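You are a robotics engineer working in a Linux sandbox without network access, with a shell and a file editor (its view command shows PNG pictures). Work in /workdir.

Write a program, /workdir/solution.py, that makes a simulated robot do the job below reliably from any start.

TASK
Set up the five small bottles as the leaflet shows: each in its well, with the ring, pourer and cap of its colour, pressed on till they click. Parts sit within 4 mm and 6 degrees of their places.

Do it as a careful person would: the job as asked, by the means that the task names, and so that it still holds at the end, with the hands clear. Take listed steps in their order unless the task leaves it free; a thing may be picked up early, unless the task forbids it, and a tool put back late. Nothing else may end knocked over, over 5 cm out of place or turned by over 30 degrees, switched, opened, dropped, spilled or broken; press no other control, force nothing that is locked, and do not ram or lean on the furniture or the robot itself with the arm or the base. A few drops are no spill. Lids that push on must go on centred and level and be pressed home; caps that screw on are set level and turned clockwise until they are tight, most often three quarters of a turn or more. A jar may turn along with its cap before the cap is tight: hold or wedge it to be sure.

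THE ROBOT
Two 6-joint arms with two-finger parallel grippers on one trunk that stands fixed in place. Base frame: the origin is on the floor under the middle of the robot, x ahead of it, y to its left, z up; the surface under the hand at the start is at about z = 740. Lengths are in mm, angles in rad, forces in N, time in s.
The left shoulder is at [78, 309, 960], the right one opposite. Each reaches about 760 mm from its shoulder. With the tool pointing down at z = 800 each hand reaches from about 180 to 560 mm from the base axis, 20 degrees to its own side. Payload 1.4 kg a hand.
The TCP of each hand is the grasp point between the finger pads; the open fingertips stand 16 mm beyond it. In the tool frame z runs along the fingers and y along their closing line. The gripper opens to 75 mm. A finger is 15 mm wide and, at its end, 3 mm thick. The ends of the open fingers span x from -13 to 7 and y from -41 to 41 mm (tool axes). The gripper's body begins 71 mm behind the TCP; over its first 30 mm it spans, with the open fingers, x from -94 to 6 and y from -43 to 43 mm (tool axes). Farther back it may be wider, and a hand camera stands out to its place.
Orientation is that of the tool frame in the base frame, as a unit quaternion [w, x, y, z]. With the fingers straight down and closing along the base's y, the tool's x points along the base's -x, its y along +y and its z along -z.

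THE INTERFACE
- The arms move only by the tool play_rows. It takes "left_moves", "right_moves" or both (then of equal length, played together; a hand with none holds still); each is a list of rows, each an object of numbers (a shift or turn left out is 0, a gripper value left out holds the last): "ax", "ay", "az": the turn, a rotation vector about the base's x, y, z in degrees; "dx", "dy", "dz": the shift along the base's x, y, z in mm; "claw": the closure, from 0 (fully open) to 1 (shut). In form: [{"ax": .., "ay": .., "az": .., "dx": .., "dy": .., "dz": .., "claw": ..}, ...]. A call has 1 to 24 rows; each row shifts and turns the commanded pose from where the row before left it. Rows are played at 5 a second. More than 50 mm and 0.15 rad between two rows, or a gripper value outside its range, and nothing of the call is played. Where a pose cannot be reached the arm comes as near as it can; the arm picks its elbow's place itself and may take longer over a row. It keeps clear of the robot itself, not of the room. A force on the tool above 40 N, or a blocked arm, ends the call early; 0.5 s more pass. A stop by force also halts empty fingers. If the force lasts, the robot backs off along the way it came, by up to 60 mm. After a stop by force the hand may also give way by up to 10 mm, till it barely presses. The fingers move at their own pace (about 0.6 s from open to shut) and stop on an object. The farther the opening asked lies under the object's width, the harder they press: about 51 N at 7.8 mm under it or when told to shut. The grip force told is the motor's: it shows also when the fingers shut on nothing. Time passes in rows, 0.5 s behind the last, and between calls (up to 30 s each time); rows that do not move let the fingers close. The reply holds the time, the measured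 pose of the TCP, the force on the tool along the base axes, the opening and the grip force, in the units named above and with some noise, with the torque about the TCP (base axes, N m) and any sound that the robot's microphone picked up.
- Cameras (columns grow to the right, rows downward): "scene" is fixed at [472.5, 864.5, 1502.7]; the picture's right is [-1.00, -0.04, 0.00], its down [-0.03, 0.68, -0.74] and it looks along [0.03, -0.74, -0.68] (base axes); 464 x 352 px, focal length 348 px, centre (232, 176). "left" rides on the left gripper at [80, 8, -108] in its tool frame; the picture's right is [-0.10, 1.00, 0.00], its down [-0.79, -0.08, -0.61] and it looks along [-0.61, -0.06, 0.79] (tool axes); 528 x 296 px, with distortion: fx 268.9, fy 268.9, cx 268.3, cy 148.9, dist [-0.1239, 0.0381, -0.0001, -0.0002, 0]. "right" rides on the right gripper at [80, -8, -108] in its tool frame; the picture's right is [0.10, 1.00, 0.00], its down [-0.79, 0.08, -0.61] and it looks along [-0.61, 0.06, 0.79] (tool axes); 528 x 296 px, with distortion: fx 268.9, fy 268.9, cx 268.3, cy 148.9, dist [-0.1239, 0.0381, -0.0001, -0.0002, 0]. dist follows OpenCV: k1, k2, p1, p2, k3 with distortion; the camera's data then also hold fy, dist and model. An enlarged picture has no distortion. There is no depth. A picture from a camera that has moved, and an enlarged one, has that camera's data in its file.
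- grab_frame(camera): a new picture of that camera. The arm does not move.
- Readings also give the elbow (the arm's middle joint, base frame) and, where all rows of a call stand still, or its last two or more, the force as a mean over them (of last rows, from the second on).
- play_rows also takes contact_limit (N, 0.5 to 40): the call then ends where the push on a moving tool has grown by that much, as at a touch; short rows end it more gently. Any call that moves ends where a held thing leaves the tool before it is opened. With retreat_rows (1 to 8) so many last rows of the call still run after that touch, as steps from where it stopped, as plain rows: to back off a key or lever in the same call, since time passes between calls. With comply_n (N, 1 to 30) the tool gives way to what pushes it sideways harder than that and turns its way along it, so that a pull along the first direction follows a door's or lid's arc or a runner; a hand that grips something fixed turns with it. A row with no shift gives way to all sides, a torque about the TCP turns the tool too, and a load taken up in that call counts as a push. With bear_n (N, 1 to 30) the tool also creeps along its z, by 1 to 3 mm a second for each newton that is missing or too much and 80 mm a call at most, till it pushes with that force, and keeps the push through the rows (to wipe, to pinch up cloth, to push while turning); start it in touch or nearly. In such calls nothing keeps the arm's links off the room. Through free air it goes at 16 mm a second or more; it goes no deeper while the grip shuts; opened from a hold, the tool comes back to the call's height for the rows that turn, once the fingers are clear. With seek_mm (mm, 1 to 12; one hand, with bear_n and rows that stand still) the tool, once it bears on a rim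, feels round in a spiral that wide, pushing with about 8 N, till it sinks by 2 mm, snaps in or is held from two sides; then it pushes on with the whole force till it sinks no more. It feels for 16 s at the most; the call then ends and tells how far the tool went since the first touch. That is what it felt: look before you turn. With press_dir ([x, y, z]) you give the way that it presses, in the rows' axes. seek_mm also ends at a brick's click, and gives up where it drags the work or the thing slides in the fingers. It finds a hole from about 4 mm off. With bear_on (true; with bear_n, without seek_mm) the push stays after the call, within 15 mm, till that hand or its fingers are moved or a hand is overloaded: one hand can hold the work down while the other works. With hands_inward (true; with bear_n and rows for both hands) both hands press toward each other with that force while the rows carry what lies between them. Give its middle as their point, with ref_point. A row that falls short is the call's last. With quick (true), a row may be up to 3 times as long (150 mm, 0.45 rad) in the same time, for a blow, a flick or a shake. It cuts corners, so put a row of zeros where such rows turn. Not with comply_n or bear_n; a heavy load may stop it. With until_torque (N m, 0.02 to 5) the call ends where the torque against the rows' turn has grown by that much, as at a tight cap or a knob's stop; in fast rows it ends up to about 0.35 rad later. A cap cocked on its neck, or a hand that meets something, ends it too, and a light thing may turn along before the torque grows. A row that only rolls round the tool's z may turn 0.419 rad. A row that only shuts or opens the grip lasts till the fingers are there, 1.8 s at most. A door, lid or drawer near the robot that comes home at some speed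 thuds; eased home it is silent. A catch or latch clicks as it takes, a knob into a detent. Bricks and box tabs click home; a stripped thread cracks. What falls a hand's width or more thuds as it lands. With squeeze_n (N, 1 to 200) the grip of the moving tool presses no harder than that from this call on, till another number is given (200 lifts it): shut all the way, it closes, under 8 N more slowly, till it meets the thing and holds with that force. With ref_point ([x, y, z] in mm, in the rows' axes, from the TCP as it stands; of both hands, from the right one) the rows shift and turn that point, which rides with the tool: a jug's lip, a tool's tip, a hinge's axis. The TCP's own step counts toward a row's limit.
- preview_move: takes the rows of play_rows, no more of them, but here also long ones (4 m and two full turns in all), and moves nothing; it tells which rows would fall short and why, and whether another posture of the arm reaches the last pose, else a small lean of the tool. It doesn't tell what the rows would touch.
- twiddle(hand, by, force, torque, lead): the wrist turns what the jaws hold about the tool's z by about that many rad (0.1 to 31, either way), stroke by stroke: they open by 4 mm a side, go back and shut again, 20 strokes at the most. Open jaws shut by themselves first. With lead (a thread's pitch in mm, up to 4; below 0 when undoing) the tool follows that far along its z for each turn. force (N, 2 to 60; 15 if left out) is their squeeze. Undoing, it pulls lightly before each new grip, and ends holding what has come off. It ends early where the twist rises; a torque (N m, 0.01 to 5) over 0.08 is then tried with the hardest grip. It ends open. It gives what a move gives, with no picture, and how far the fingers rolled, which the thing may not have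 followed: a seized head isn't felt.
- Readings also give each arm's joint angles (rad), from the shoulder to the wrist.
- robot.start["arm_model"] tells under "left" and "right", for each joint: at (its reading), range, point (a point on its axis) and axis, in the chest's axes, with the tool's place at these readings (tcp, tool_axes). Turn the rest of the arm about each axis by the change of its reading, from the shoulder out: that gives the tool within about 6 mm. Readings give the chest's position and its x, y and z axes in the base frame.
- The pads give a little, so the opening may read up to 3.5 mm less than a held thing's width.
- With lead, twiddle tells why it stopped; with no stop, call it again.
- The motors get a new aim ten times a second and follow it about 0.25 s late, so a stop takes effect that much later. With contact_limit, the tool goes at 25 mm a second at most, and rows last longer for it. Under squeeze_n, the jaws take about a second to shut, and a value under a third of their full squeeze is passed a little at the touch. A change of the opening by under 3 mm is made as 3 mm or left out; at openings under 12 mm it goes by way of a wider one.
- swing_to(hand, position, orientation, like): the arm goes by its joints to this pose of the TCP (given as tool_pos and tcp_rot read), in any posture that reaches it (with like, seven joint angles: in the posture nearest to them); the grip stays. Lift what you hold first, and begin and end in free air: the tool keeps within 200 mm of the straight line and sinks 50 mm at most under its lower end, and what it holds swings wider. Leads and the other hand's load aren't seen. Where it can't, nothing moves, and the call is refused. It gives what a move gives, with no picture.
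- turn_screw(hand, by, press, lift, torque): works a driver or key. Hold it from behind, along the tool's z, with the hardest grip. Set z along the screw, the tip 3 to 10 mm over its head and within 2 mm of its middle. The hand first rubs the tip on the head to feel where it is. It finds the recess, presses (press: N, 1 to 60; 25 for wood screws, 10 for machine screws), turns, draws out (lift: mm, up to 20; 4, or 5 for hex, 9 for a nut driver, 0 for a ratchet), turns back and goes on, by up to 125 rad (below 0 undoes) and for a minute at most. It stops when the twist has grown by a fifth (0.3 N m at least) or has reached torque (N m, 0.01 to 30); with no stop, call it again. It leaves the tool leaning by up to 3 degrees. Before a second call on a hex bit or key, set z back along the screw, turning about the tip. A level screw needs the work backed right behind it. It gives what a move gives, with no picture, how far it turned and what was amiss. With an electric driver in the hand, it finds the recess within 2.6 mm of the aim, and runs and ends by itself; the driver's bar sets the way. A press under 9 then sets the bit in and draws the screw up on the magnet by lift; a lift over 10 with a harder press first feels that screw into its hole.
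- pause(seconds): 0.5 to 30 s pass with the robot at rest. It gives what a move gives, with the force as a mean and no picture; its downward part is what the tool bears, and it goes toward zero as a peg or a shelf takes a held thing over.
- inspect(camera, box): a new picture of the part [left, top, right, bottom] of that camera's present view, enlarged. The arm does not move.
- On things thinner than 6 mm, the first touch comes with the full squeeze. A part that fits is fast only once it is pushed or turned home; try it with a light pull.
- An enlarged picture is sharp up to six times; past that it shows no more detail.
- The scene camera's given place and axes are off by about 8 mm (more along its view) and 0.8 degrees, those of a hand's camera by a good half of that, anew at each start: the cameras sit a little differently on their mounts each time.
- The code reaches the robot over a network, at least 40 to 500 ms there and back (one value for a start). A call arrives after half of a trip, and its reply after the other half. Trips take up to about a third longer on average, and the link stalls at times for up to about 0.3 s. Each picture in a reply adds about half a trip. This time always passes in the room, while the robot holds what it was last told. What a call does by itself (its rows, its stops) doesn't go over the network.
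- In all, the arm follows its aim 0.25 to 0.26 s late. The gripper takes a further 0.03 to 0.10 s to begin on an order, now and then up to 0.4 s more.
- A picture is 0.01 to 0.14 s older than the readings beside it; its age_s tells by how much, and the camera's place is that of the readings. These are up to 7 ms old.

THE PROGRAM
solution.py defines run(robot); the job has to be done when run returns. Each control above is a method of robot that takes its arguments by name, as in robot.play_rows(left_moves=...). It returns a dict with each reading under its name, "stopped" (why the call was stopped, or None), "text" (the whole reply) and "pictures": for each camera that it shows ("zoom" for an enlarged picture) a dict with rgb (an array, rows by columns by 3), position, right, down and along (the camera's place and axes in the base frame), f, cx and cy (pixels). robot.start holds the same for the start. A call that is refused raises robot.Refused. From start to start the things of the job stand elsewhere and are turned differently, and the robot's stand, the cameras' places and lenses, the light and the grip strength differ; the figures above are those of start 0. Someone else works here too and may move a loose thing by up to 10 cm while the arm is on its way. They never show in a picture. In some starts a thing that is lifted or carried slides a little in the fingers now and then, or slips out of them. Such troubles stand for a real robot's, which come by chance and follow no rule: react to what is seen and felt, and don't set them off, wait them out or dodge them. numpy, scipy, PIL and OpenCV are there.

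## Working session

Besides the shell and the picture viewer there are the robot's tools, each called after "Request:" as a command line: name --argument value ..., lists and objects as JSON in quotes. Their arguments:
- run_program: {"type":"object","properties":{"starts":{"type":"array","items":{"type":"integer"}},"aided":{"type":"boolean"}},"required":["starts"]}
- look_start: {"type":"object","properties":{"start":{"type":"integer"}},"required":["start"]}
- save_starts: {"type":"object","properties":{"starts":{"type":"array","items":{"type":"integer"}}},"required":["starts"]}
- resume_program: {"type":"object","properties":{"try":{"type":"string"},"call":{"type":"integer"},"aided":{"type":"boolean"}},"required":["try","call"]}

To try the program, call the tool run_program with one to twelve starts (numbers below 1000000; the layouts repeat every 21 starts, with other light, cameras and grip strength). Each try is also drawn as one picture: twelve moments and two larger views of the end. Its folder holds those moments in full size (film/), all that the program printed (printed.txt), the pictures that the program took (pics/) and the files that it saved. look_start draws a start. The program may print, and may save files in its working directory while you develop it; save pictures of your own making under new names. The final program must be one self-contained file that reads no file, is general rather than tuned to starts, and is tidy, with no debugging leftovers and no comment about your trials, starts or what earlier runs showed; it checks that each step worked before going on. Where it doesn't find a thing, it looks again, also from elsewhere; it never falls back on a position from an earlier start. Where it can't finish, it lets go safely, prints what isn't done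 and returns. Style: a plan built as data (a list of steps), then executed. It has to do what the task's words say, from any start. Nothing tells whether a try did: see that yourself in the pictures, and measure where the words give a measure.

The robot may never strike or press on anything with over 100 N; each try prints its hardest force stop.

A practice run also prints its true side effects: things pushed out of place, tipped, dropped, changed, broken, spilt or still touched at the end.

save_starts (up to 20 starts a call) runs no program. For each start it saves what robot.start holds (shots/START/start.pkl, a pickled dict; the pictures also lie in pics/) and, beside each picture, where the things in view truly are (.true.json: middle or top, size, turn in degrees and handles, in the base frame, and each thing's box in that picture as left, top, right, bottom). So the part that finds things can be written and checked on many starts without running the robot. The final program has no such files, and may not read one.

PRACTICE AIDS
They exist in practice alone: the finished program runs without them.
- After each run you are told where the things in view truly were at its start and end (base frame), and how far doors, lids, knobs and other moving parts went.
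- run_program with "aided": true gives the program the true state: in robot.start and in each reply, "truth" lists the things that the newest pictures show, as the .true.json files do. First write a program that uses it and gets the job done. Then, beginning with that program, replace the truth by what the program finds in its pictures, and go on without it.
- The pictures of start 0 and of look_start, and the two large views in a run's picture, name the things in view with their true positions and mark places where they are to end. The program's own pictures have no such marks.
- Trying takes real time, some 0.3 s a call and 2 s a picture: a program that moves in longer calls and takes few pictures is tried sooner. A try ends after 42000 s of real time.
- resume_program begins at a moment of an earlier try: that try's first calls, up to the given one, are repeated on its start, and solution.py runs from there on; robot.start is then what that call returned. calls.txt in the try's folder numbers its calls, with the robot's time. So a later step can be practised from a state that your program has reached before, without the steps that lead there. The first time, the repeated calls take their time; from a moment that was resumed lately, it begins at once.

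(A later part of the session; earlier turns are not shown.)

Request:
run_program --starts '[1,12]' --aided true

```text
start 1: the program ran to its end; ended at 2741 s after 1638 calls; force stops 0; side effects: none; picture: runs/033_start1/film.png
truly, at the start (base frame, mm): small vodka bottle middle [486.0, -243.0, 817.0], turned -44.0 degrees; orange neck ring middle [455.0, 228.0, 748.0], turned 133.0 degrees; small schnapps bottle middle [440.0, 337.0, 817.0], turned 8.0 degrees; red neck ring middle [651.0, 580.0, 748.0], turned 92.0 degrees; small puree bottle middle [325.0, 62.0, 817.0], turned 103.0 degrees; purple neck ring middle [620.0, -113.0, 748.0], turned -10.0 degrees; small cordial bottle middle [500.0, 511.0, 817.0], turned 53.0 degrees; green neck ring middle [420.0, 450.0, 748.0], turned 138.0 degrees; small syrup bottle middle [771.0, 411.0, 817.0], turned -146.0 degrees; blue neck ring middle [478.0, 399.0, 748.0], turned 134.0 degrees; orange pourer middle [287.0, -41.0, 753.0], turned -149.0 degrees; orange dust cap middle [361.0, 187.0, 749.0], turned -58.0 degrees; red pourer middle [379.0, -268.0, 753.0], turned 45.0 degrees; red dust cap middle [556.0, 398.0, 749.0], turned -101.0 degrees; purple pourer middle [454.0, 41.0, 753.0], turned -113.0 degrees; purple dust cap middle [509.0, 261.0, 749.0], turned 140.0 degrees
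truly, at the end (base frame, mm): small vodka bottle middle [620.0, 290.0, 823.0], turned 23.0 degrees; orange neck ring middle [619.0, 289.0, 880.0], turned 65.0 degrees; small schnapps bottle middle [600.0, 224.0, 823.0], turned -6.0 degrees; red neck ring middle [680.0, 647.0, 748.0], turned 95.0 degrees; small puree bottle middle [581.0, 152.0, 823.0], turned 132.0 degrees; purple neck ring middle [581.0, 151.0, 880.0], turned 5.0 degrees; small cordial bottle middle [562.0, 85.0, 823.0], turned 5.0 degrees; green neck ring middle [563.0, 85.0, 880.0], turned 86.0 degrees; small syrup bottle middle [543.0, 15.0, 823.0], turned 173.0 degrees; blue neck ring middle [543.0, 15.0, 880.0], turned 114.0 degrees; orange pourer middle [461.0, 212.0, 753.0], turned -156.0 degrees; orange dust cap middle [361.0, 187.0, 749.0], turned -58.0 degrees; red pourer middle [379.0, -268.0, 753.0], turned 45.0 degrees; red dust cap middle [556.0, 398.0, 749.0], turned -101.0 degrees; purple pourer middle [581.0, 152.0, 911.0], turned -165.0 degrees; purple dust cap middle [581.0, 152.0, 932.0], turned -148.0 degrees
[361] the red ring: the fingers did not close on it as they should
[368] the red ring: it lies differently now
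[368] the red ring: no hand can take it
[481] the red ring: no hand can take it
[481] the red ring: no hand can take it
[508] the orange pourer: the left arm was stopped: stopped in row 10 (left hand): the arm was blocked (forearm on something outside); the commanded pose is now the measured one
[525] the orange pourer: the fingers did not close on it as they should
[530] the orange pourer: it lies differently now
[547] the orange pourer: the fingers did not close on it as they should
[564] the orange pourer: the fingers did not close on it as they should
[661] the green pourer: the fingers did not close on it as they should
[828] the orange pourer: the ring is not in sight
[843] the orange pourer: it lies differently now
[860] the orange pourer: the fingers did not close on it as they should
[891] the orange pourer: it lies differently now
[907] the orange pourer: the fingers did not close on it as they should
[949] the orange pourer did not go in; lining it up again
[953] the orange pourer: the ring is not in sight
[1006] the orange pourer did not go in; lining it up again
[1010] the orange pourer: the ring is not in sight
[1047] the orange pourer: the ring is not in sight
[1104] the orange pourer did not go in; lining it up again
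[1108] the orange pourer: the ring is not in sight
[1133] the orange pourer: the fingers did not close on it as they should
[1208] the purple cap did not go in; lining it up again
[1233] the purple cap did not go in; lining it up again
[1258] the purple cap did not go in; lining it up again
[1283] the purple cap did not go in; lining it up again
[1308] the purple cap did not go in; lining it up again
[1435] the green cap did not go in; lining it up again
[1460] the green cap did not go in; lining it up again
[1485] the green cap did not go in; lining it up again
[1589] the blue cap did not go in; lining it up again
[1638] Not done: the red ring, the orange pourer, the red pourer, the orange cap, the red cap
calls 1638 sim 2741 real 2067 cpu 56

start 12: the program ran to its end; ended at 1760 s after 1321 calls; force stops 0; side effects: none; picture: runs/033_start12/film.png
truly, at the start (base frame, mm): small vodka bottle middle [560.0, -301.0, 817.0], turned -156.0 degrees; orange neck ring middle [403.0, 61.0, 748.0], turned -80.0 degrees; small schnapps bottle middle [410.0, 328.0, 817.0], turned 69.0 degrees; red neck ring middle [547.0, 416.0, 748.0], turned -110.0 degrees; small puree bottle middle [481.0, -241.0, 817.0], turned 13.0 degrees; purple neck ring middle [291.0, -20.0, 748.0], turned -137.0 degrees; small cordial bottle middle [660.0, 218.0, 817.0], turned 153.0 degrees; green neck ring middle [362.0, 260.0, 748.0], turned 143.0 degrees; small syrup bottle middle [557.0, 246.0, 817.0], turned 117.0 degrees; blue neck ring middle [471.0, 279.0, 748.0], turned 162.0 degrees; orange pourer middle [264.0, -125.0, 753.0], turned -85.0 degrees; orange dust cap middle [429.0, 150.0, 749.0], turned -168.0 degrees; red pourer middle [487.0, -453.0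, 753.0], turned 20.0 degrees; red dust cap middle [308.0, 78.0, 749.0], turned -149.0 degrees; purple pourer middle [205.0, -240.0, 753.0], turned -25.0 degrees; purple dust cap middle [376.0, 173.0, 749.0], turned -69.0 degrees
truly, at the end (base frame, mm): small vodka bottle middle [547.0, 152.0, 823.0], turned -114.0 degrees; orange neck ring middle [547.0, 151.0, 880.0], turned -55.0 degrees; small schnapps bottle middle [529.0, 82.0, 823.0], turned 41.0 degrees; red neck ring middle [529.0, 82.0, 880.0], turned -146.0 degrees; small puree bottle middle [509.0, 12.0, 823.0], turned 48.0 degrees; purple neck ring middle [509.0, 12.0, 880.0], turned -110.0 degrees; small cordial bottle middle [492.0, -59.0, 823.0], turned 123.0 degrees; green neck ring middle [493.0, -58.0, 880.0], turned 67.0 degrees; small syrup bottle middle [473.0, -127.0, 823.0], turned 78.0 degrees; blue neck ring middle [472.0, -127.0, 880.0], turned 122.0 degrees; orange pourer middle [547.0, 152.0, 911.0], turned 170.0 degrees; orange dust cap middle [547.0, 152.0, 932.0], turned 138.0 degrees; red pourer middle [529.0, 82.0, 911.0], turned -173.0 degrees; red dust cap middle [529.0, 82.0, 932.0], turned 155.0 degrees; purple pourer middle [509.0, 12.0, 911.0], turned -145.0 degrees; purple dust cap middle [509.0, 12.0, 932.0], turned 148.0 degrees
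[172] the orange bottle did not go in; lining it up again
[181] the orange bottle did not go in; lining it up again
[190] the orange bottle did not go in; lining it up again
[228] the red bottle did not go in; lining it up again
[271] the purple bottle did not go in; lining it up again
[280] the purple bottle did not go in; lining it up again
[289] the purple bottle did not go in; lining it up again
[328] the green bottle did not go in; lining it up again
[369] the blue bottle did not go in; lining it up again
[385] the blue bottle did not go in; lining it up again
[393] the blue bottle did not go in; lining it up again
[664] the red pourer: the ring is not in sight
[1073] the green cap: the left arm was stopped: stopped in row 10 (left hand): the arm was blocked (forearm on something outside); the commanded pose is now the measured one
[1114] the green cap did not go in; lining it up again
[1178] the blue cap: the fingers did not close on it as they should
[1243] the blue cap: it is not in its place
[1321] All five bottles are set up.
calls 1321 sim 1760 real 1455 cpu 48
```

```bash
cd /workdir
awk '$1>=150 && $1<=300' runs/033_start12/trace.txt | cut -c1-190 | head -90
```

```text
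 151   134 rack [503.   14.6] -104.47048821739676 lost []
 151   134 ===== fit ('bottle', 'orange') real 117
 151   134 pick ('bottle', 'orange') right 60 c0.3 gap42 
 154   153     refind bottle d [ 0.1  0.  -0. ] tilt 0.0 mis 0.32 cov 172
 154   153  measure bottle [ 553.8 -297.8  740. ] ax [  0   0 100] mis 0.32 cov 172 was [ 554.6 -299.3  740. ]
 159   160  reached err [ 0.8  0.5 -0.5] turn 0.3
 161   162     refind bottle d [-0.4 -0.3  1.2] tilt 0.6 mis 0.29 cov 90
 162   164  picked gap 24.8 bottle [123.9  -1.   76.2] ax [-87   1 -50] mis 0.29 cov 90
 162   164 put_in
 165   170     refind bottle d [-1.1  0.4 -0.5] tilt 0.1 mis 0.30 cov 101
 165   170  sight [0. 0. 0.] held bottle [124.5   0.2  76.1] ax [-87   1 -50] mis 0.30 cov 101
 168   172     refind bottle d [ 0.8 -1.   0.5] tilt 0.1 mis 0.23 cov 99
 168   172  sight [0. 0. 0.] held bottle [124.1  -1.1  75.8] ax [-87   1 -50] mis 0.23 cov 99
 170   173  hover [ 5.   4.1 33.7] lean 9.1 
 172   178  lowered False [ 9.8  4.7 19.7]
 172   178 !! the orange bottle did not go in; lining it up again
 176   182     refind bottle d [-1.6 -0.4 -0.4] tilt 1.1 mis 0.30 cov 98
 176   182  sight [0. 0. 0.] held bottle [125.6  -0.   73.7] ax [-88   0 -48] mis 0.30 cov 98
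 179   184  hover [ 3.6  4.4 31.2] lean 9.0 
 181   188  lowered False [ 7.3  5.6 18.9]
 181   188 !! the orange bottle did not go in; lining it up again
 185   192     refind bottle d [-0.4 -0.8  0.4] tilt 0.3 mis 0.26 cov 82
 185   192  sight [0. 0. 0.] held bottle [125.7  -0.3  72.4] ax [-88   0 -48] mis 0.26 cov 82
 188   195  hover [ 3.9  3.9 31.6] lean 9.0 
 190   199  lowered False [ 7.6  6.6 21.5]
 190   199 !! the orange bottle did not go in; lining it up again
 194   203     refind bottle d [-1.2 -0.8  0.1] tilt 1.1 mis 0.29 cov 89
 194   203  sight [0. 0. 0.] held bottle [126.7  -0.1  70.1] ax [-89   0 -46] mis 0.29 cov 89
 196   205  hover [ 3.6  4.5 32.6] lean 8.8 
 200   215  lowered True [ 1.7 -0.5  1.7]
 205   221     refind bottle d [-0.3 -2.5  3.3] tilt 1.0 mis 0.25 cov 200
 205   221  inspect right bottle [539.5 150.5 748.8] ax [ -1  -1 100] mis 0.25 cov 200 off [ 0.6 -3.5  3.3]
 205   221 ===== fit ('bottle', 'red') real 193
 205   221 pick ('bottle', 'red') left 50 c0.0 gap42 
 209   230  measure bottle [397.7 328.8 740. ] ax [  0   0 100] mis 0.08 cov 226 was [397.8 331.  740. ]
 215   238  reached err [0.9 0.1 0.1] turn 0.3
 217   239     refind bottle d [-0.8  0.6  1.1] tilt 0.5 mis 0.14 cov 107
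 218   241  picked gap 24.4 bottle [110.    1.2  95.5] ax [-77  -1 -64] mis 0.14 cov 107
 218   241 put_in
 222   249     refind bottle d [-0.   0.  -0.3] tilt 0.3 mis 0.33 cov 93
 222   249  sight [0. 0. 0.] held bottle [110.5   1.2  95.4] ax [-78  -1 -63] mis 0.33 cov 93
 226   252  hover [ 6.5 -3.4 33.8] lean 9.7 
 228   257  lowered False [ 5.3 -2.6 17. ]
 228   257 !! the red bottle did not go in; lining it up again
 232   260     refind bottle d [-2.6  0.6 -0.2] tilt 1.8 mis 0.29 cov 93
 232   260  sight [0. 0. 0.] held bottle [113.3   0.5  91.7] ax [-79  -1 -61] mis 0.29 cov 93
 242   269  hover [ 5.5 -2.7 32.2] lean 9.2 
 246   279  lowered True [-3.9 -0.1  0.4]
 251   285     refind bottle d [0.1 1.  2. ] tilt 0.4 mis 0.12 cov 231
 251   285  inspect left bottle [517.6  85.2 747.5] ax [ -1   0 100] mis 0.12 cov 231 off [-3.4  0.8  2. ]
 251   285 ===== fit ('bottle', 'purple') real 241
 251   285 pick ('bottle', 'purple') right 50 c0.0 gap42 
 255   293     refind bottle d [ 0.1  0.  -0. ] tilt 0.1 mis 0.33 cov 189
 255   293  measure bottle [ 474.7 -240.2  740. ] ax [  0   0 100] mis 0.33 cov 189 was [ 473.5 -240.1  740. ]
 260   299  reached err [ 0.5 -0.5  0.1] turn 0.4
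 262   301     refind bottle d [-1.6  0.   0.9] tilt 0.2 mis 0.20 cov 89
 263   303  picked gap 24.4 bottle [110.8   0.   94.6] ax [-77   0 -64] mis 0.20 cov 89
 263   303 put_in
 266   307     refind bottle d [-0.3 -0.2 -0.2] tilt 0.2 mis 0.40 cov 92
 266   307  sight [0. 0. 0.] held bottle [111.3   0.1  94.3] ax [-77   0 -63] mis 0.40 cov 92
 269   310  hover [ 6.   4.1 31.9] lean 9.4 
 271   314  lowered False [ 7.9  6.  19.4]
 271   314 !! the purple bottle did not go in; lining it up again
 275   318     refind bottle d [-3.1 -3.1 -0.7] tilt 2.8 mis 0.35 cov 89
 275   318  sight [0. 0. 0.] held bottle [116.   -1.   88.5] ax [-80   1 -60] mis 0.35 cov 89
 278   321  hover [ 5.6  4.  31. ] lean 9.4 
 280   325  lowered False [ 7.3  4.7 19.3]
 280   325 !! the purple bottle did not go in; lining it up again
 284   329     refind bottle d [-1.2 -1.   0.2] tilt 1.2 mis 0.37 cov 87
 284   329  sight [0. 0. 0.] held bottle [117.4  -1.2  86.1] ax [-81   1 -58] mis 0.37 cov 87
 287   332  hover [ 4.6  3.7 32.1] lean 9.1 
 289   337  lowered False [ 7.1  5.1 20.1]
 289   337 !! the purple bottle did not go in; lining it up again
 293   341     refind bottle d [-2.  -1.1 -0.2] tilt 1.8 mis 0.45 cov 86
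 293   341  sight [0. 0. 0.] held bottle [119.9  -1.1  82.6] ax [-83   1 -55] mis 0.45 cov 86
 295   344  hover [ 5.3  3.5 32.4] lean 9.2 
 299   353  lowered True [ 0.2 -0.8  1.3]
```

```bash
cd /workdir; awk '($1>=340 && $1<=370) || ($1>=481 && $1<=570)' runs/033_start1/trace.txt | cut -c1-200 | head -70
```

```text
 346   550  lowered True [-0.3 -1.  -1.2]
 351   556     refind ring d [-0.6  0.5 -0.5] tilt 0.2 mis 0.13 cov 90
 351   556  inspect left ring [618.8 295.4 871. ] ax [  0   0 100] mis 0.13 cov 90 off [-0.4  3.  -0.5]
 351   556 ===== fit ('ring', 'red') real 417
 351   556 pick ('ring', 'red') left 48 c1.1 gap55 
 354   562  measure ring [651.5 582.  740. ] ax [  0   0 100] mis 0.04 cov 116 was [650.9 582.3 740. ]
 358   571  reached err [-0.1  0.9  0.9] turn 0.2
 361   576 !! the red ring: the fingers did not close on it as they should
 361   576 pick ('ring', 'red') left 48 c2.1 gap55 
 364   580  measure ring [680.  649.8 740. ] ax [  0   0 100] mis 0.03 cov 98 was [651.5 582.  740. ]
 366   582  measure ring [679.2 649.3 740. ] ax [  0   0 100] mis 0.03 cov 113 was [680.  649.8 740. ]
 368   585  measure ring [679.2 649.3 740. ] ax [  0   0 100] mis 0.03 cov 112 was [679.2 649.3 740. ]
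 368   585 !! the red ring: it lies differently now
 368   585 !! the red ring: no hand can take it
 368   585 ===== fit ('ring', 'purple') real 434
 368   585 pick ('ring', 'purple') right 40 c1.0 gap55 relay
 481   789     refind ring d [-0.8 -0.1  0.4] tilt 0.7 mis 0.03 cov 59
 481   789  inspect left ring [544.8  16.9 871.9] ax [  1  -1 100] mis 0.03 cov 59 off [-2.1 -0.7  0.4]
 481   789 ===== fit ('ring', 'red') real 585
 481   789 !! the red ring: no hand can take it
 481   789 ===== fit ('ring', 'red') real 586
 481   789 !! the red ring: no hand can take it
 481   789 ===== fit ('pourer', 'orange') real 586
 481   789 pick ('pourer', 'orange') left -108 c1.4 gap34 relay
 484   795  measure pourer [297.2 -43.9 755.8] ax [-90  31 -31] mis 0.06 cov 126 was [298.5 -42.4 755.8]
 488   803  reached err [0.  0.3 0.1] turn 0.1
 490   806  picked gap 14.6 pourer [11.2  0.  10.9] ax [95  0 31] mis 1.00 cov 0
 490   806 put_down
 493   812     refind pourer d [ 0.1 -0.8  1.8] tilt 6.3 mis 0.29 cov 60
 498   822  left at pourer [445.  190.  755.8] ax [ 56  77 -31] mis 1.00 cov 0
 498   822 pick ('pourer', 'orange') left 81 c0.3 gap40 
 502   832  measure pourer [442.1 196.9 755.8] ax [ 62  72 -31] mis 0.03 cov 131 was [445.  190.  755.8]
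 504   834  measure pourer [442.1 196.9 755.8] ax [ 62  72 -31] mis 0.12 cov 118 was [442.1 196.9 755.8]
 506   838    >> the left forearm leant on something, up to 7 N
 507   840    >> the left forearm leant on something, up to 13 N
 508   844    >> the left forearm leant on something, up to 12 N | stops so far: 1 | stopped in row 10 (left hand): the arm was blocked (forearm on something outside); the commanded pose is now the me
 508   844 !! the orange pourer: the left arm was stopped: stopped in row 10 (left hand): the arm was blocked (forearm on something outside); the commanded pose is now the measured one
 508   844 pick ('pourer', 'orange') left 90 c0.6 gap40 
 509   846    >> stops so far: 1
 510   847    >> stops so far: 1
 511   847  measure pourer [440.9 195.  755.8] ax [ 63  71 -31] mis 0.05 cov 127 was [442.1 196.9 755.8]
 512   850    >> stops so far: 1
 513   851    >> stops so far: 1
 514   853    >> stops so far: 1
 515   855    >> stops so far: 1
 516   856    >> stops so far: 1
 517   858    >> stops so far: 1
 518   860    >> stops so far: 1
 519   862    >> stops so far: 1
 520   863    >> stops so far: 1
 521   865    >> stops so far: 1
 522   866    >> stops so far: 1
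 522   866  reached err [ 5.7 -0.  -0.5] turn 1.5
 523   868    >> stops so far: 1
 524   870    >> stops so far: 1
 525   872    >> stops so far: 1
 525   872 !! the orange pourer: the fingers did not close on it as they should
 525   872 pick ('pourer', 'orange') left 81 c1.3 gap40 
 526   874    >> stops so far: 1
 527   875    >> stops so far: 1
 528   875  measure pourer [429.7 212.  755.8] ax [ 87  38 -31] mis 0.05 cov 127 was [440.9 195.  755.8]
 529   878    >> stops so far: 1
 530   878  measure pourer [429.8 212.  755.8] ax [ 87  37 -31] mis 0.05 cov 127 was [429.7 212.  755.8]
 530   878 !! the orange pourer: it lies differently now
 530   878 pick ('pourer', 'orange') left 90 c1.6 gap40 
 531   881    >> stops so far: 1
 532   882    >> stops so far: 1
 533   882  measure pourer [429.8 211.7 755.8] ax [ 87  37 -31] mis 0.04 cov 117 was [429.8 212.  755.8]
 534   885    >> stops so far: 1
 535   887    >> stops so far: 1
```

```bash
cd /workdir; wc -l src/*.py; cat src/a_geometry.py src/b_arm.py
```

```text
  117 src/a_geometry.py
  289 src/b_arm.py
  489 src/c_vision.py
  276 src/d_scene.py
  392 src/e_planning.py
  362 src/f_skills.py
   57 src/g_job.py
 1982 total
"""Sets up five small bottles in their rack, each with the ring, pourer and cap of its colour."""
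import os

os.environ.setdefault('OMP_NUM_THREADS', '1')
os.environ.setdefault('OPENBLAS_NUM_THREADS', '1')

import itertools
from collections import Counter
from dataclasses import dataclass, replace
from functools import cached_property

import cv2
import numpy as np
from scipy import ndimage, optimize
from scipy.spatial.transform import Rotation

# ---------------------------------------------------------------- geometry (mm, rad, N)

DEG = np.pi / 180
UP = np.array([0.0, 0.0, 1.0])
TABLE, RACK_TOP, BLOCK_TOP, WELL_FLOOR, WELL_PITCH = 740.0, 766.0, 768.0, 745.5, 72.0


class Trouble(Exception):
    """An attempt did not work out; the step may be tried again."""


class Moved(Trouble):
    """A part is not where it was thought to be."""


class Blocked(Trouble):
    """A step cannot be taken while the other things lie as they do."""


def norm(v):
    return float(np.linalg.norm(v))


def unit(v):
    return np.asarray(v, float) / (norm(v) + 1e-12)


def rot(vector):
    return cv2.Rodrigues(np.asarray(vector, float))[0]


def rotvec(matrix):
    return Rotation.from_matrix(matrix).as_rotvec()


def rot_x(a):
    c, s = np.cos(a), np.sin(a)
    return np.array([[1, 0, 0], [0, c, -s], [0, s, c]])


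def rot_y(a):
    c, s = np.cos(a), np.sin(a)
    return np.array([[c, 0, s], [0, 1, 0], [-s, 0, c]])


def rot_z(a):
    c, s = np.cos(a), np.sin(a)
    return np.array([[c, -s, 0], [s, c, 0], [0, 0, 1]])


def pose(rotation, position):
    frame = np.eye(4)
    frame[:3, :3], frame[:3, 3] = rotation, position
    return frame


def inverse(frame):
    return pose(frame[:3, :3].T, -frame[:3, :3].T @ frame[:3, 3])


def apply(frame, points):
    return np.asarray(points, float) @ frame[:3, :3].T + frame[:3, 3]


def shifted(frame, shift):
    return pose(frame[:3, :3], frame[:3, 3] + shift)


def backed(tool, distance):
    return shifted(tool, -distance * tool[:3, 2])


def between(a, b, share):
    turn = rot(rotvec(b[:3, :3] @ a[:3, :3].T) * share)
    return pose(turn @ a[:3, :3], a[:3, 3] + (b[:3, 3] - a[:3, 3]) * share)


def angle(a, b):
    return float(np.arccos(np.clip(unit(a) @ unit(b), -1, 1)))


def triad(first, second):
    third = unit(np.cross(first, second))
    return np.column_stack([first, np.cross(third, first), third])


def heading(v):
    return float(np.arctan2(v[1], v[0]))


def level(azimuth):
    return np.array([np.cos(azimuth), np.sin(azimuth), 0.0])


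def wrap(a):
    return (a + np.pi) % (2 * np.pi) - np.pi


def tool_axes(azimuth, tilt, roll=0.0):
    """Fingers down, then tilted towards the azimuth, then rolled about their own length."""
    return rot_z(azimuth) @ rot_y(-tilt) @ np.diag([-1.0, 1.0, -1.0]) @ rot_z(roll)
# ---------------------------------------------------------------- the arms

SIDES = {'left': 1, 'right': -1}
JOINT_MIN = np.array([-2.583, -1.535, 0.35, -1.535, 0.035, -2.059])
JOINT_MAX = np.array([3.019, 2.059, 3.054, 1.535, 3.106, 2.059])
STIFFNESS = np.array([80e3, 80e3, 80e3, 10e3, 10e3, 10e3])      # N mm / rad
LINK_WEIGHTS = np.array([14.4, 9.6, 4.5, 3.9, 6.9])
UPPER_ARM, FOREARM, ELBOW_KINK = 264.0, np.hypot(245, 60), np.arctan2(60, 245)
PARK = np.array([-55, -15, 104, 66, 90, 0]) * DEG
FULL_GAP = 75.0


def arm_foot(side):
    return np.array([60.0, 300.0 * side, 919.1])


def chain(side, q):
    """The tool's frame, and a point on each joint's axis with that axis, as designed."""
    r1 = rot_z(-side * q[0])
    r2 = r1 @ rot_y(q[1])
    r3 = r1 @ rot_y(q[1] + q[2] - np.pi / 2)
    r4 = r1 @ rot_y(q[1] + q[2] + q[3] - np.pi / 2)
    r5 = r4 @ rot_z(side * (q[4] - np.pi / 2))
    r6 = r5 @ rot_x(-side * q[5])
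    points = np.cumsum([arm_foot(side), r1 @ (20, 0, 40.9), r2[:, 2] * 264, r3 @ (245, 0, 60),
                        r4[:, 0] * 74, (0, 0, 0)], axis=0)
    axes = np.array([-side * UP, r1[:, 1], r1[:, 1], r1[:, 1], side * r4[:, 2], -side * r5[:, 0]])
    return pose(r6[:, ::-1] * (-1, 1, 1), points[4] + r6 @ (166.3, 0, -44)), points, axes


def jacobian(side, q, point=(0, 0, 0)):
    """Motion of a point of the tool (rows 0-2) and the tool's turn (rows 3-5) for each joint."""
    tool, points, axes = chain(side, q)
    return np.vstack([np.cross(axes, apply(tool, point) - points).T, axes.T])


def own_weight_torque(side, q):
    tool, points, axes = chain(side, q)
    centres = np.vstack([(points[1:4] + points[2:5]) / 2, apply(tool, [(-44, 0, -150), (-44, 0, -100)])])
    arms = centres[None] - points[:, None]
    torque = (arms[..., 0] * axes[:, 1:2] - arms[..., 1] * axes[:, :1]) * LINK_WEIGHTS
    return np.triu(torque, -1).sum(axis=1)


def wrist_place(q):
    """How far out from the shoulder, and how far above it, the wrist's first joint is."""
    bent = q[1] + q[2] - ELBOW_KINK
    return UPPER_ARM * np.array([np.sin(q[1]), np.cos(q[1])]) + FOREARM * np.array([np.sin(bent), np.cos(bent)])


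def shoulder_and_elbow(out, high):
    """Inverse of wrist_place() with the elbow up; None beyond reach."""
    cosine = (out ** 2 + high ** 2 - UPPER_ARM ** 2 - FOREARM ** 2) / (2 * UPPER_ARM * FOREARM)
    if abs(cosine) > 1:
        return None
    bend = np.arccos(cosine)
    return np.arctan2(out, high) - np.arctan2(FOREARM * np.sin(bend), UPPER_ARM + FOREARM * cosine), bend + ELBOW_KINK


def joints_for(side, tool):
    """Inverse of chain(); None beyond reach."""
    wrist = apply(tool, (-44, 0, -166.3)) - (60, 300 * side, 960)
    azimuth = heading(wrist)
    local = rot_z(-azimuth) @ tool[:3, :3]
    yaw = np.arcsin(np.clip(local[1, 2], -1, 1))
    pitch = np.arctan2(-local[2, 2], local[0, 2])
    rest = (rot_y(pitch) @ rot_z(yaw)).T @ local
    angles = shoulder_and_elbow(np.hypot(wrist[0], wrist[1]) - 20 - 74 * np.cos(pitch), wrist[2] + 74 * np.sin(pitch))
    if angles is None:
        return None
    shoulder, elbow = angles
    return np.array([-side * azimuth, shoulder, elbow, pitch - shoulder - elbow + np.pi / 2,
                     np.pi / 2 + side * yaw, -side * np.arctan2(rest[2, 1], rest[1, 1])])


class Build:
    """How one arm and its camera differ from the design; the numbers are fitted to pictures."""
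    ZEROS, GIVE, BASE, MOUNT = slice(0, 6), slice(6, 10), slice(10, 16), slice(16, 22)
    USUAL = np.r_[0, 0, 0.4, 0, 0, 0, np.array([0.05, 0.0, 0.28, 1.0]) / 1e3, 0, 0, 0, 0, -0.8, np.zeros(7)] * DEG
    SPREAD = np.r_[np.array([0.5, 1, 1.5, 3, 3, 3]) * DEG, np.array([0.03, 0.1, 0.3, 0.4]) * DEG / 1e3,
                   [6, 6, 3], np.array([0.5, 1, 0.3]) * DEG, [0.6, 0.3, 0.7], np.array([0.4, 0.4, 0.3]) * DEG]

    def __init__(self, side, numbers):
        self.side, self.numbers = side, numbers
        base, shift = self.numbers[self.BASE], self.numbers[self.MOUNT]
        turn = rot(base[3:])
        self.base = pose(turn, arm_foot(side) + base[:3] - turn @ arm_foot(side))
        self.mount_error = pose(rot(shift[3:]), shift[:3])

    def bend(self, q, torque):
        """How far the links stand from the readings, under their weight and an extra torque."""
        return self.numbers[self.ZEROS] + np.r_[0, self.numbers[self.GIVE], 0] * (own_weight_torque(self.side, q) + torque)

    def tool(self, q, torque=0.0):
        """Where the tool truly is at these readings."""
        return self.base @ chain(self.side, q + self.bend(q, torque))[0]


class Arm:
    """One arm, driven joint by joint so that friction and load can be allowed for."""

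    def __init__(self, robot, name):
        self.robot, self.name, self.side = robot, name, SIDES[name]
        self.held, self.weight = None, 0.0      # the part in the fingers, in the tool's frame, and what they bear
        self.lag_error = np.zeros((2, 6))
        self.sounds = ''
        self.read(robot.start)
        self.aim = chain(self.side, self.q)[0]
        self.usual = Build.USUAL.copy()
        self.build = Build(self.side, self.usual)
        self.lens = Lens(robot.start['pictures'][name])
        self.mount = inverse(self.aim) @ camera_frame(robot.start['pictures'][name])
        self.gains = np.ones(3, np.float32)

    def read(self, reply, turned=True):
        """Takes over a reply's readings; the joint angles are refined by the finer tool reading.

        While the first joint is not driven, its reading only wanders in the play of its gear."""
        q = np.delete(np.array(reply[self.name + '_joint angles'], float), 2)
        w, x, y, z = reply[self.name + '_tcp_rot']
        tool = chain(self.side, q)[0]
        off = np.r_[reply[self.name + '_tool_pos'] - tool[:3, 3],
                    rotvec(Rotation.from_quat([x, y, z, w]).as_matrix() @ tool[:3, :3].T)]
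        trust = np.repeat([1 / 0.08, 1 / 0.001], 3)
        slopes = jacobian(self.side, q) * trust[:, None]
        self.reading = q + np.linalg.solve(slopes.T @ slopes + np.eye(6) / 0.0006 ** 2, slopes.T @ (off * trust))
        steady = not turned and abs(self.reading[0] - self.q[0]) < 0.3 * DEG
        self.q = np.r_[self.q[0] if steady else self.reading[0], self.reading[1:]]
        self.gap = float(reply[self.name + '_finger_gap'])
        self.sounds += ''.join(line for line in reply.get('text', '').splitlines() if line.startswith('heard'))

    def load_torque(self, q):
        return -self.weight * jacobian(self.side, q, self.held.middle)[2] if self.weight else np.zeros(6)

    def tool_at(self, q):
        return self.build.tool(q, self.load_torque(q))

    @property
    def tool(self):
        return self.tool_at(self.q)

    @property
    def parked(self):
        return np.abs(self.q - PARK).max() < 0.2

    @property
    def camera_in_tool(self):
        return self.build.mount_error @ self.mount

    @property
    def outward(self):
        """The level direction of the plane in which the arm bends."""
        return self.build.base[:3, :3] @ level(-self.side * (self.q[0] + self.build.numbers[0]))

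    def solve(self, tool, margin=0.05, rounds=2):
        """The readings at which the tool is truly at this pose; None if they are out of range."""
        links = joints_for(self.side, inverse(self.build.base) @ tool)
        if links is None:
            return None
        q = links - self.build.numbers[Build.ZEROS]
        for _ in range(rounds):
            q = links - self.build.bend(q, self.load_torque(q))
        return q if np.all((q > JOINT_MIN + margin) & (q < JOINT_MAX - margin)) else None

    def lags(self, q):
        """How far each command must lead its joint to move it backwards (row 0) or forwards (row 1)."""
        load = self.load_torque(q)
        torque = np.abs(own_weight_torque(self.side, q) + load) / 1e3
        friction = (np.array([0.3, 0.15, 0.35, 0.35, 0.38, 0.35]) + np.array([0, 0.085, 0.06, 0.08, 0.08, 0]) * torque) * DEG
        return np.array([-friction, friction]) - load / STIFFNESS + self.lag_error

    def command(self, q, direction=0.0):
        """The command that rests the joints at q, or drags them there in the given directions."""
        back, forward = self.lags(q)
        return q + (back + forward) / 2 + direction * (forward - back) / 2

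    def send(self, commands, closure=None):
        rows, turned = [], np.abs(np.array(commands)[:, 0] - self.command(self.q)[0]).max() > 0.15 * DEG
        for q in commands:
            goal = chain(self.side, np.clip(q, JOINT_MIN - 0.05 * np.eye(6)[2], JOINT_MAX))[0]
            shift, turn = goal[:3, 3] - self.aim[:3, 3], rotvec(goal[:3, :3] @ self.aim[:3, :3].T)
            count = int(max(norm(shift) / 48, norm(turn) / 0.145)) + 1
            step = np.r_[shift, turn / DEG] / count
            rows += [dict(zip(('dx', 'dy', 'dz', 'ax', 'ay', 'az'), map(float, step))) for _ in range(count)]
            self.aim = goal
        if closure is not None:
            rows.append({'claw': float(closure)})
        for first in range(0, len(rows), 24):
            reply = self.robot.play_rows(**{self.name + '_moves': rows[first:first + 24]})
            self.read(reply, turned)
            if reply['stopped']:
                self.aim = chain(self.side, self.reading)[0]
                raise Trouble(f"the {self.name} arm was stopped: {reply['stopped']}")
            if 'out of reach' in reply['text']:
                self.restart()
                raise Trouble(f'the {self.name} arm fell short')

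    def restart(self):
        """Gives an absolute command, the present pose, after which relative rows are exact again."""
        self.aim = chain(self.side, self.command(self.q))[0]
        x, y, z, w = Rotation.from_matrix(self.aim[:3, :3]).as_quat()
        self.read(self.robot.swing_to(hand=self.name, position=self.aim[:3, 3].tolist(), orientation=[w, x, y, z]))

    def follow(self, path, speed=40.0, learn=True):
        """Runs through a list of joint vectors, with soft ends, at about so many mm a row."""
        path = np.array([self.q] + list(path))
        tools = [chain(self.side, q)[0] for q in path]
        lengths = np.cumsum([0] + [max(norm(b[:3, 3] - a[:3, 3]), 330 * norm(rotvec(b[:3, :3] @ a[:3, :3].T)),
                                       300 * np.abs(qb - qa).max(), 1e-6)
                                   for a, b, qa, qb in zip(tools, tools[1:], path, path[1:])])
        for count in itertools.count(1):
            steps = np.minimum(np.minimum(np.arange(1, count + 1), np.arange(count, 0, -1)) / 3, 1)
            if steps.sum() * speed >= lengths[-1]:
                break
        marks = np.cumsum(steps) / steps.sum() * lengths[-1]
        stops = np.array([np.interp(marks, lengths, joint) for joint in path.T]).T
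        direction, anchor, commands = np.zeros(6), path[0], []
        for q in stops:
            moves = np.abs(q - anchor) > 0.1 * DEG
            direction, anchor = np.where(moves, np.sign(q - anchor), direction), np.where(moves, q, anchor)
            commands.append(self.command(q, direction))
        self.send(commands)
        if learn:
            miss = np.clip(path[-1] - self.q, -DEG / 2, DEG / 2)
            for joint in np.flatnonzero((np.abs(path[-1] - path[max(0, len(path) - 4)]) > DEG) & (direction != 0)):
                self.lag_error[int(direction[joint] > 0), joint] += 0.25 * miss[joint]

    def line(self, goal, speed=20.0, planar=False):
        """Goes straight to a tool pose; if planar, only the joints that bend the arm in its plane take part."""
        start = self.tool
        count = int(max(norm(goal[:3, 3] - start[:3, 3]) / 15, norm(rotvec(goal[:3, :3] @ start[:3, :3].T)) / 0.08)) + 1
        path = [self.solve(between(start, goal, k / count), 0.0) for k in range(1, count + 1)]
        if path[-1] is None:
            raise Trouble(f'the {self.name} arm cannot go straight there')
        moving = np.array([not planar, True, True, True, not planar, not planar])
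        self.follow([np.where(moving, q, self.q) for q in path if q is not None], speed, learn=speed > 10)

    def rest(self):
        self.send([self.command(self.q)])

    def nudge(self, change):
        """Moves only the joints named by a small change; friction holds the others exactly."""
        self.send([self.command(self.q + change, np.sign(change))])

    def trim(self, error, tolerance, point=(0, 0, 0)):
        """One fine step against a small position error, made with the shoulder and the wrist alone."""
        slopes = jacobian(self.side, self.q, point)[:3, [1, 3, 4]]
        steps = np.linalg.solve(slopes.T @ slopes + 30 ** 2 * np.eye(3), slopes.T @ error)
        effect = np.abs(steps) * np.linalg.norm(slopes, axis=0)
        change = np.zeros(6)
        change[[1, 3, 4]] = np.where(effect >= min(0.6 * tolerance, effect.max()), steps, 0)
        self.nudge(change)

    def settle(self, goal, tolerance=1.2, tries=6):
        """Brings the TCP to within the tolerance of a pose that it is already near."""
        for _ in range(tries):
            tool = self.tool
            error = goal[:3, 3] - tool[:3, 3]
            askew = norm(rotvec(goal[:3, :3] @ tool[:3, :3].T)) > 2 * DEG
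            if norm(error) < tolerance and not askew:
                return True
            if norm(error) > 5 or askew:
                self.line(goal, 10)
            else:
                self.trim(error, tolerance)
        return False

    def align(self, goal, point, tolerance):
        """Brings a point of the tool onto the way along which the shoulder would lower it through its goal."""
        for _ in range(8):
            error = apply(goal, point) - apply(self.tool, point)
            way = unit(jacobian(self.side, self.q, point)[:3, 1])
            along = error @ way
            if norm(error - along * way) < tolerance and abs(along) < 4:
                return
            self.trim(error - 0.7 * along * way * (abs(along) < 4), tolerance, point)

    def lowered(self, q, distance):
        """The posture that the shoulder alone, the smoothest way down, makes of q."""
        return q + np.eye(6)[1] * distance / abs(jacobian(self.side, q)[2, 1])

    def set_gap(self, gap):
        self.send([self.command(self.q)], closure=np.clip(1 - gap / FULL_GAP, 0, 1))

    def push(self, q, force, point=(0, 0, 0), rows=2):
        """Holds posture q against a resistance, with a force at a point of the tool and no other."""
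        start = joints_for(self.side, self.aim)
        goal = self.command(q) + jacobian(self.side, q, point)[:3].T @ force / STIFFNESS
        self.send([start + (goal - start) * k / rows for k in range(1, rows + 1)])
```

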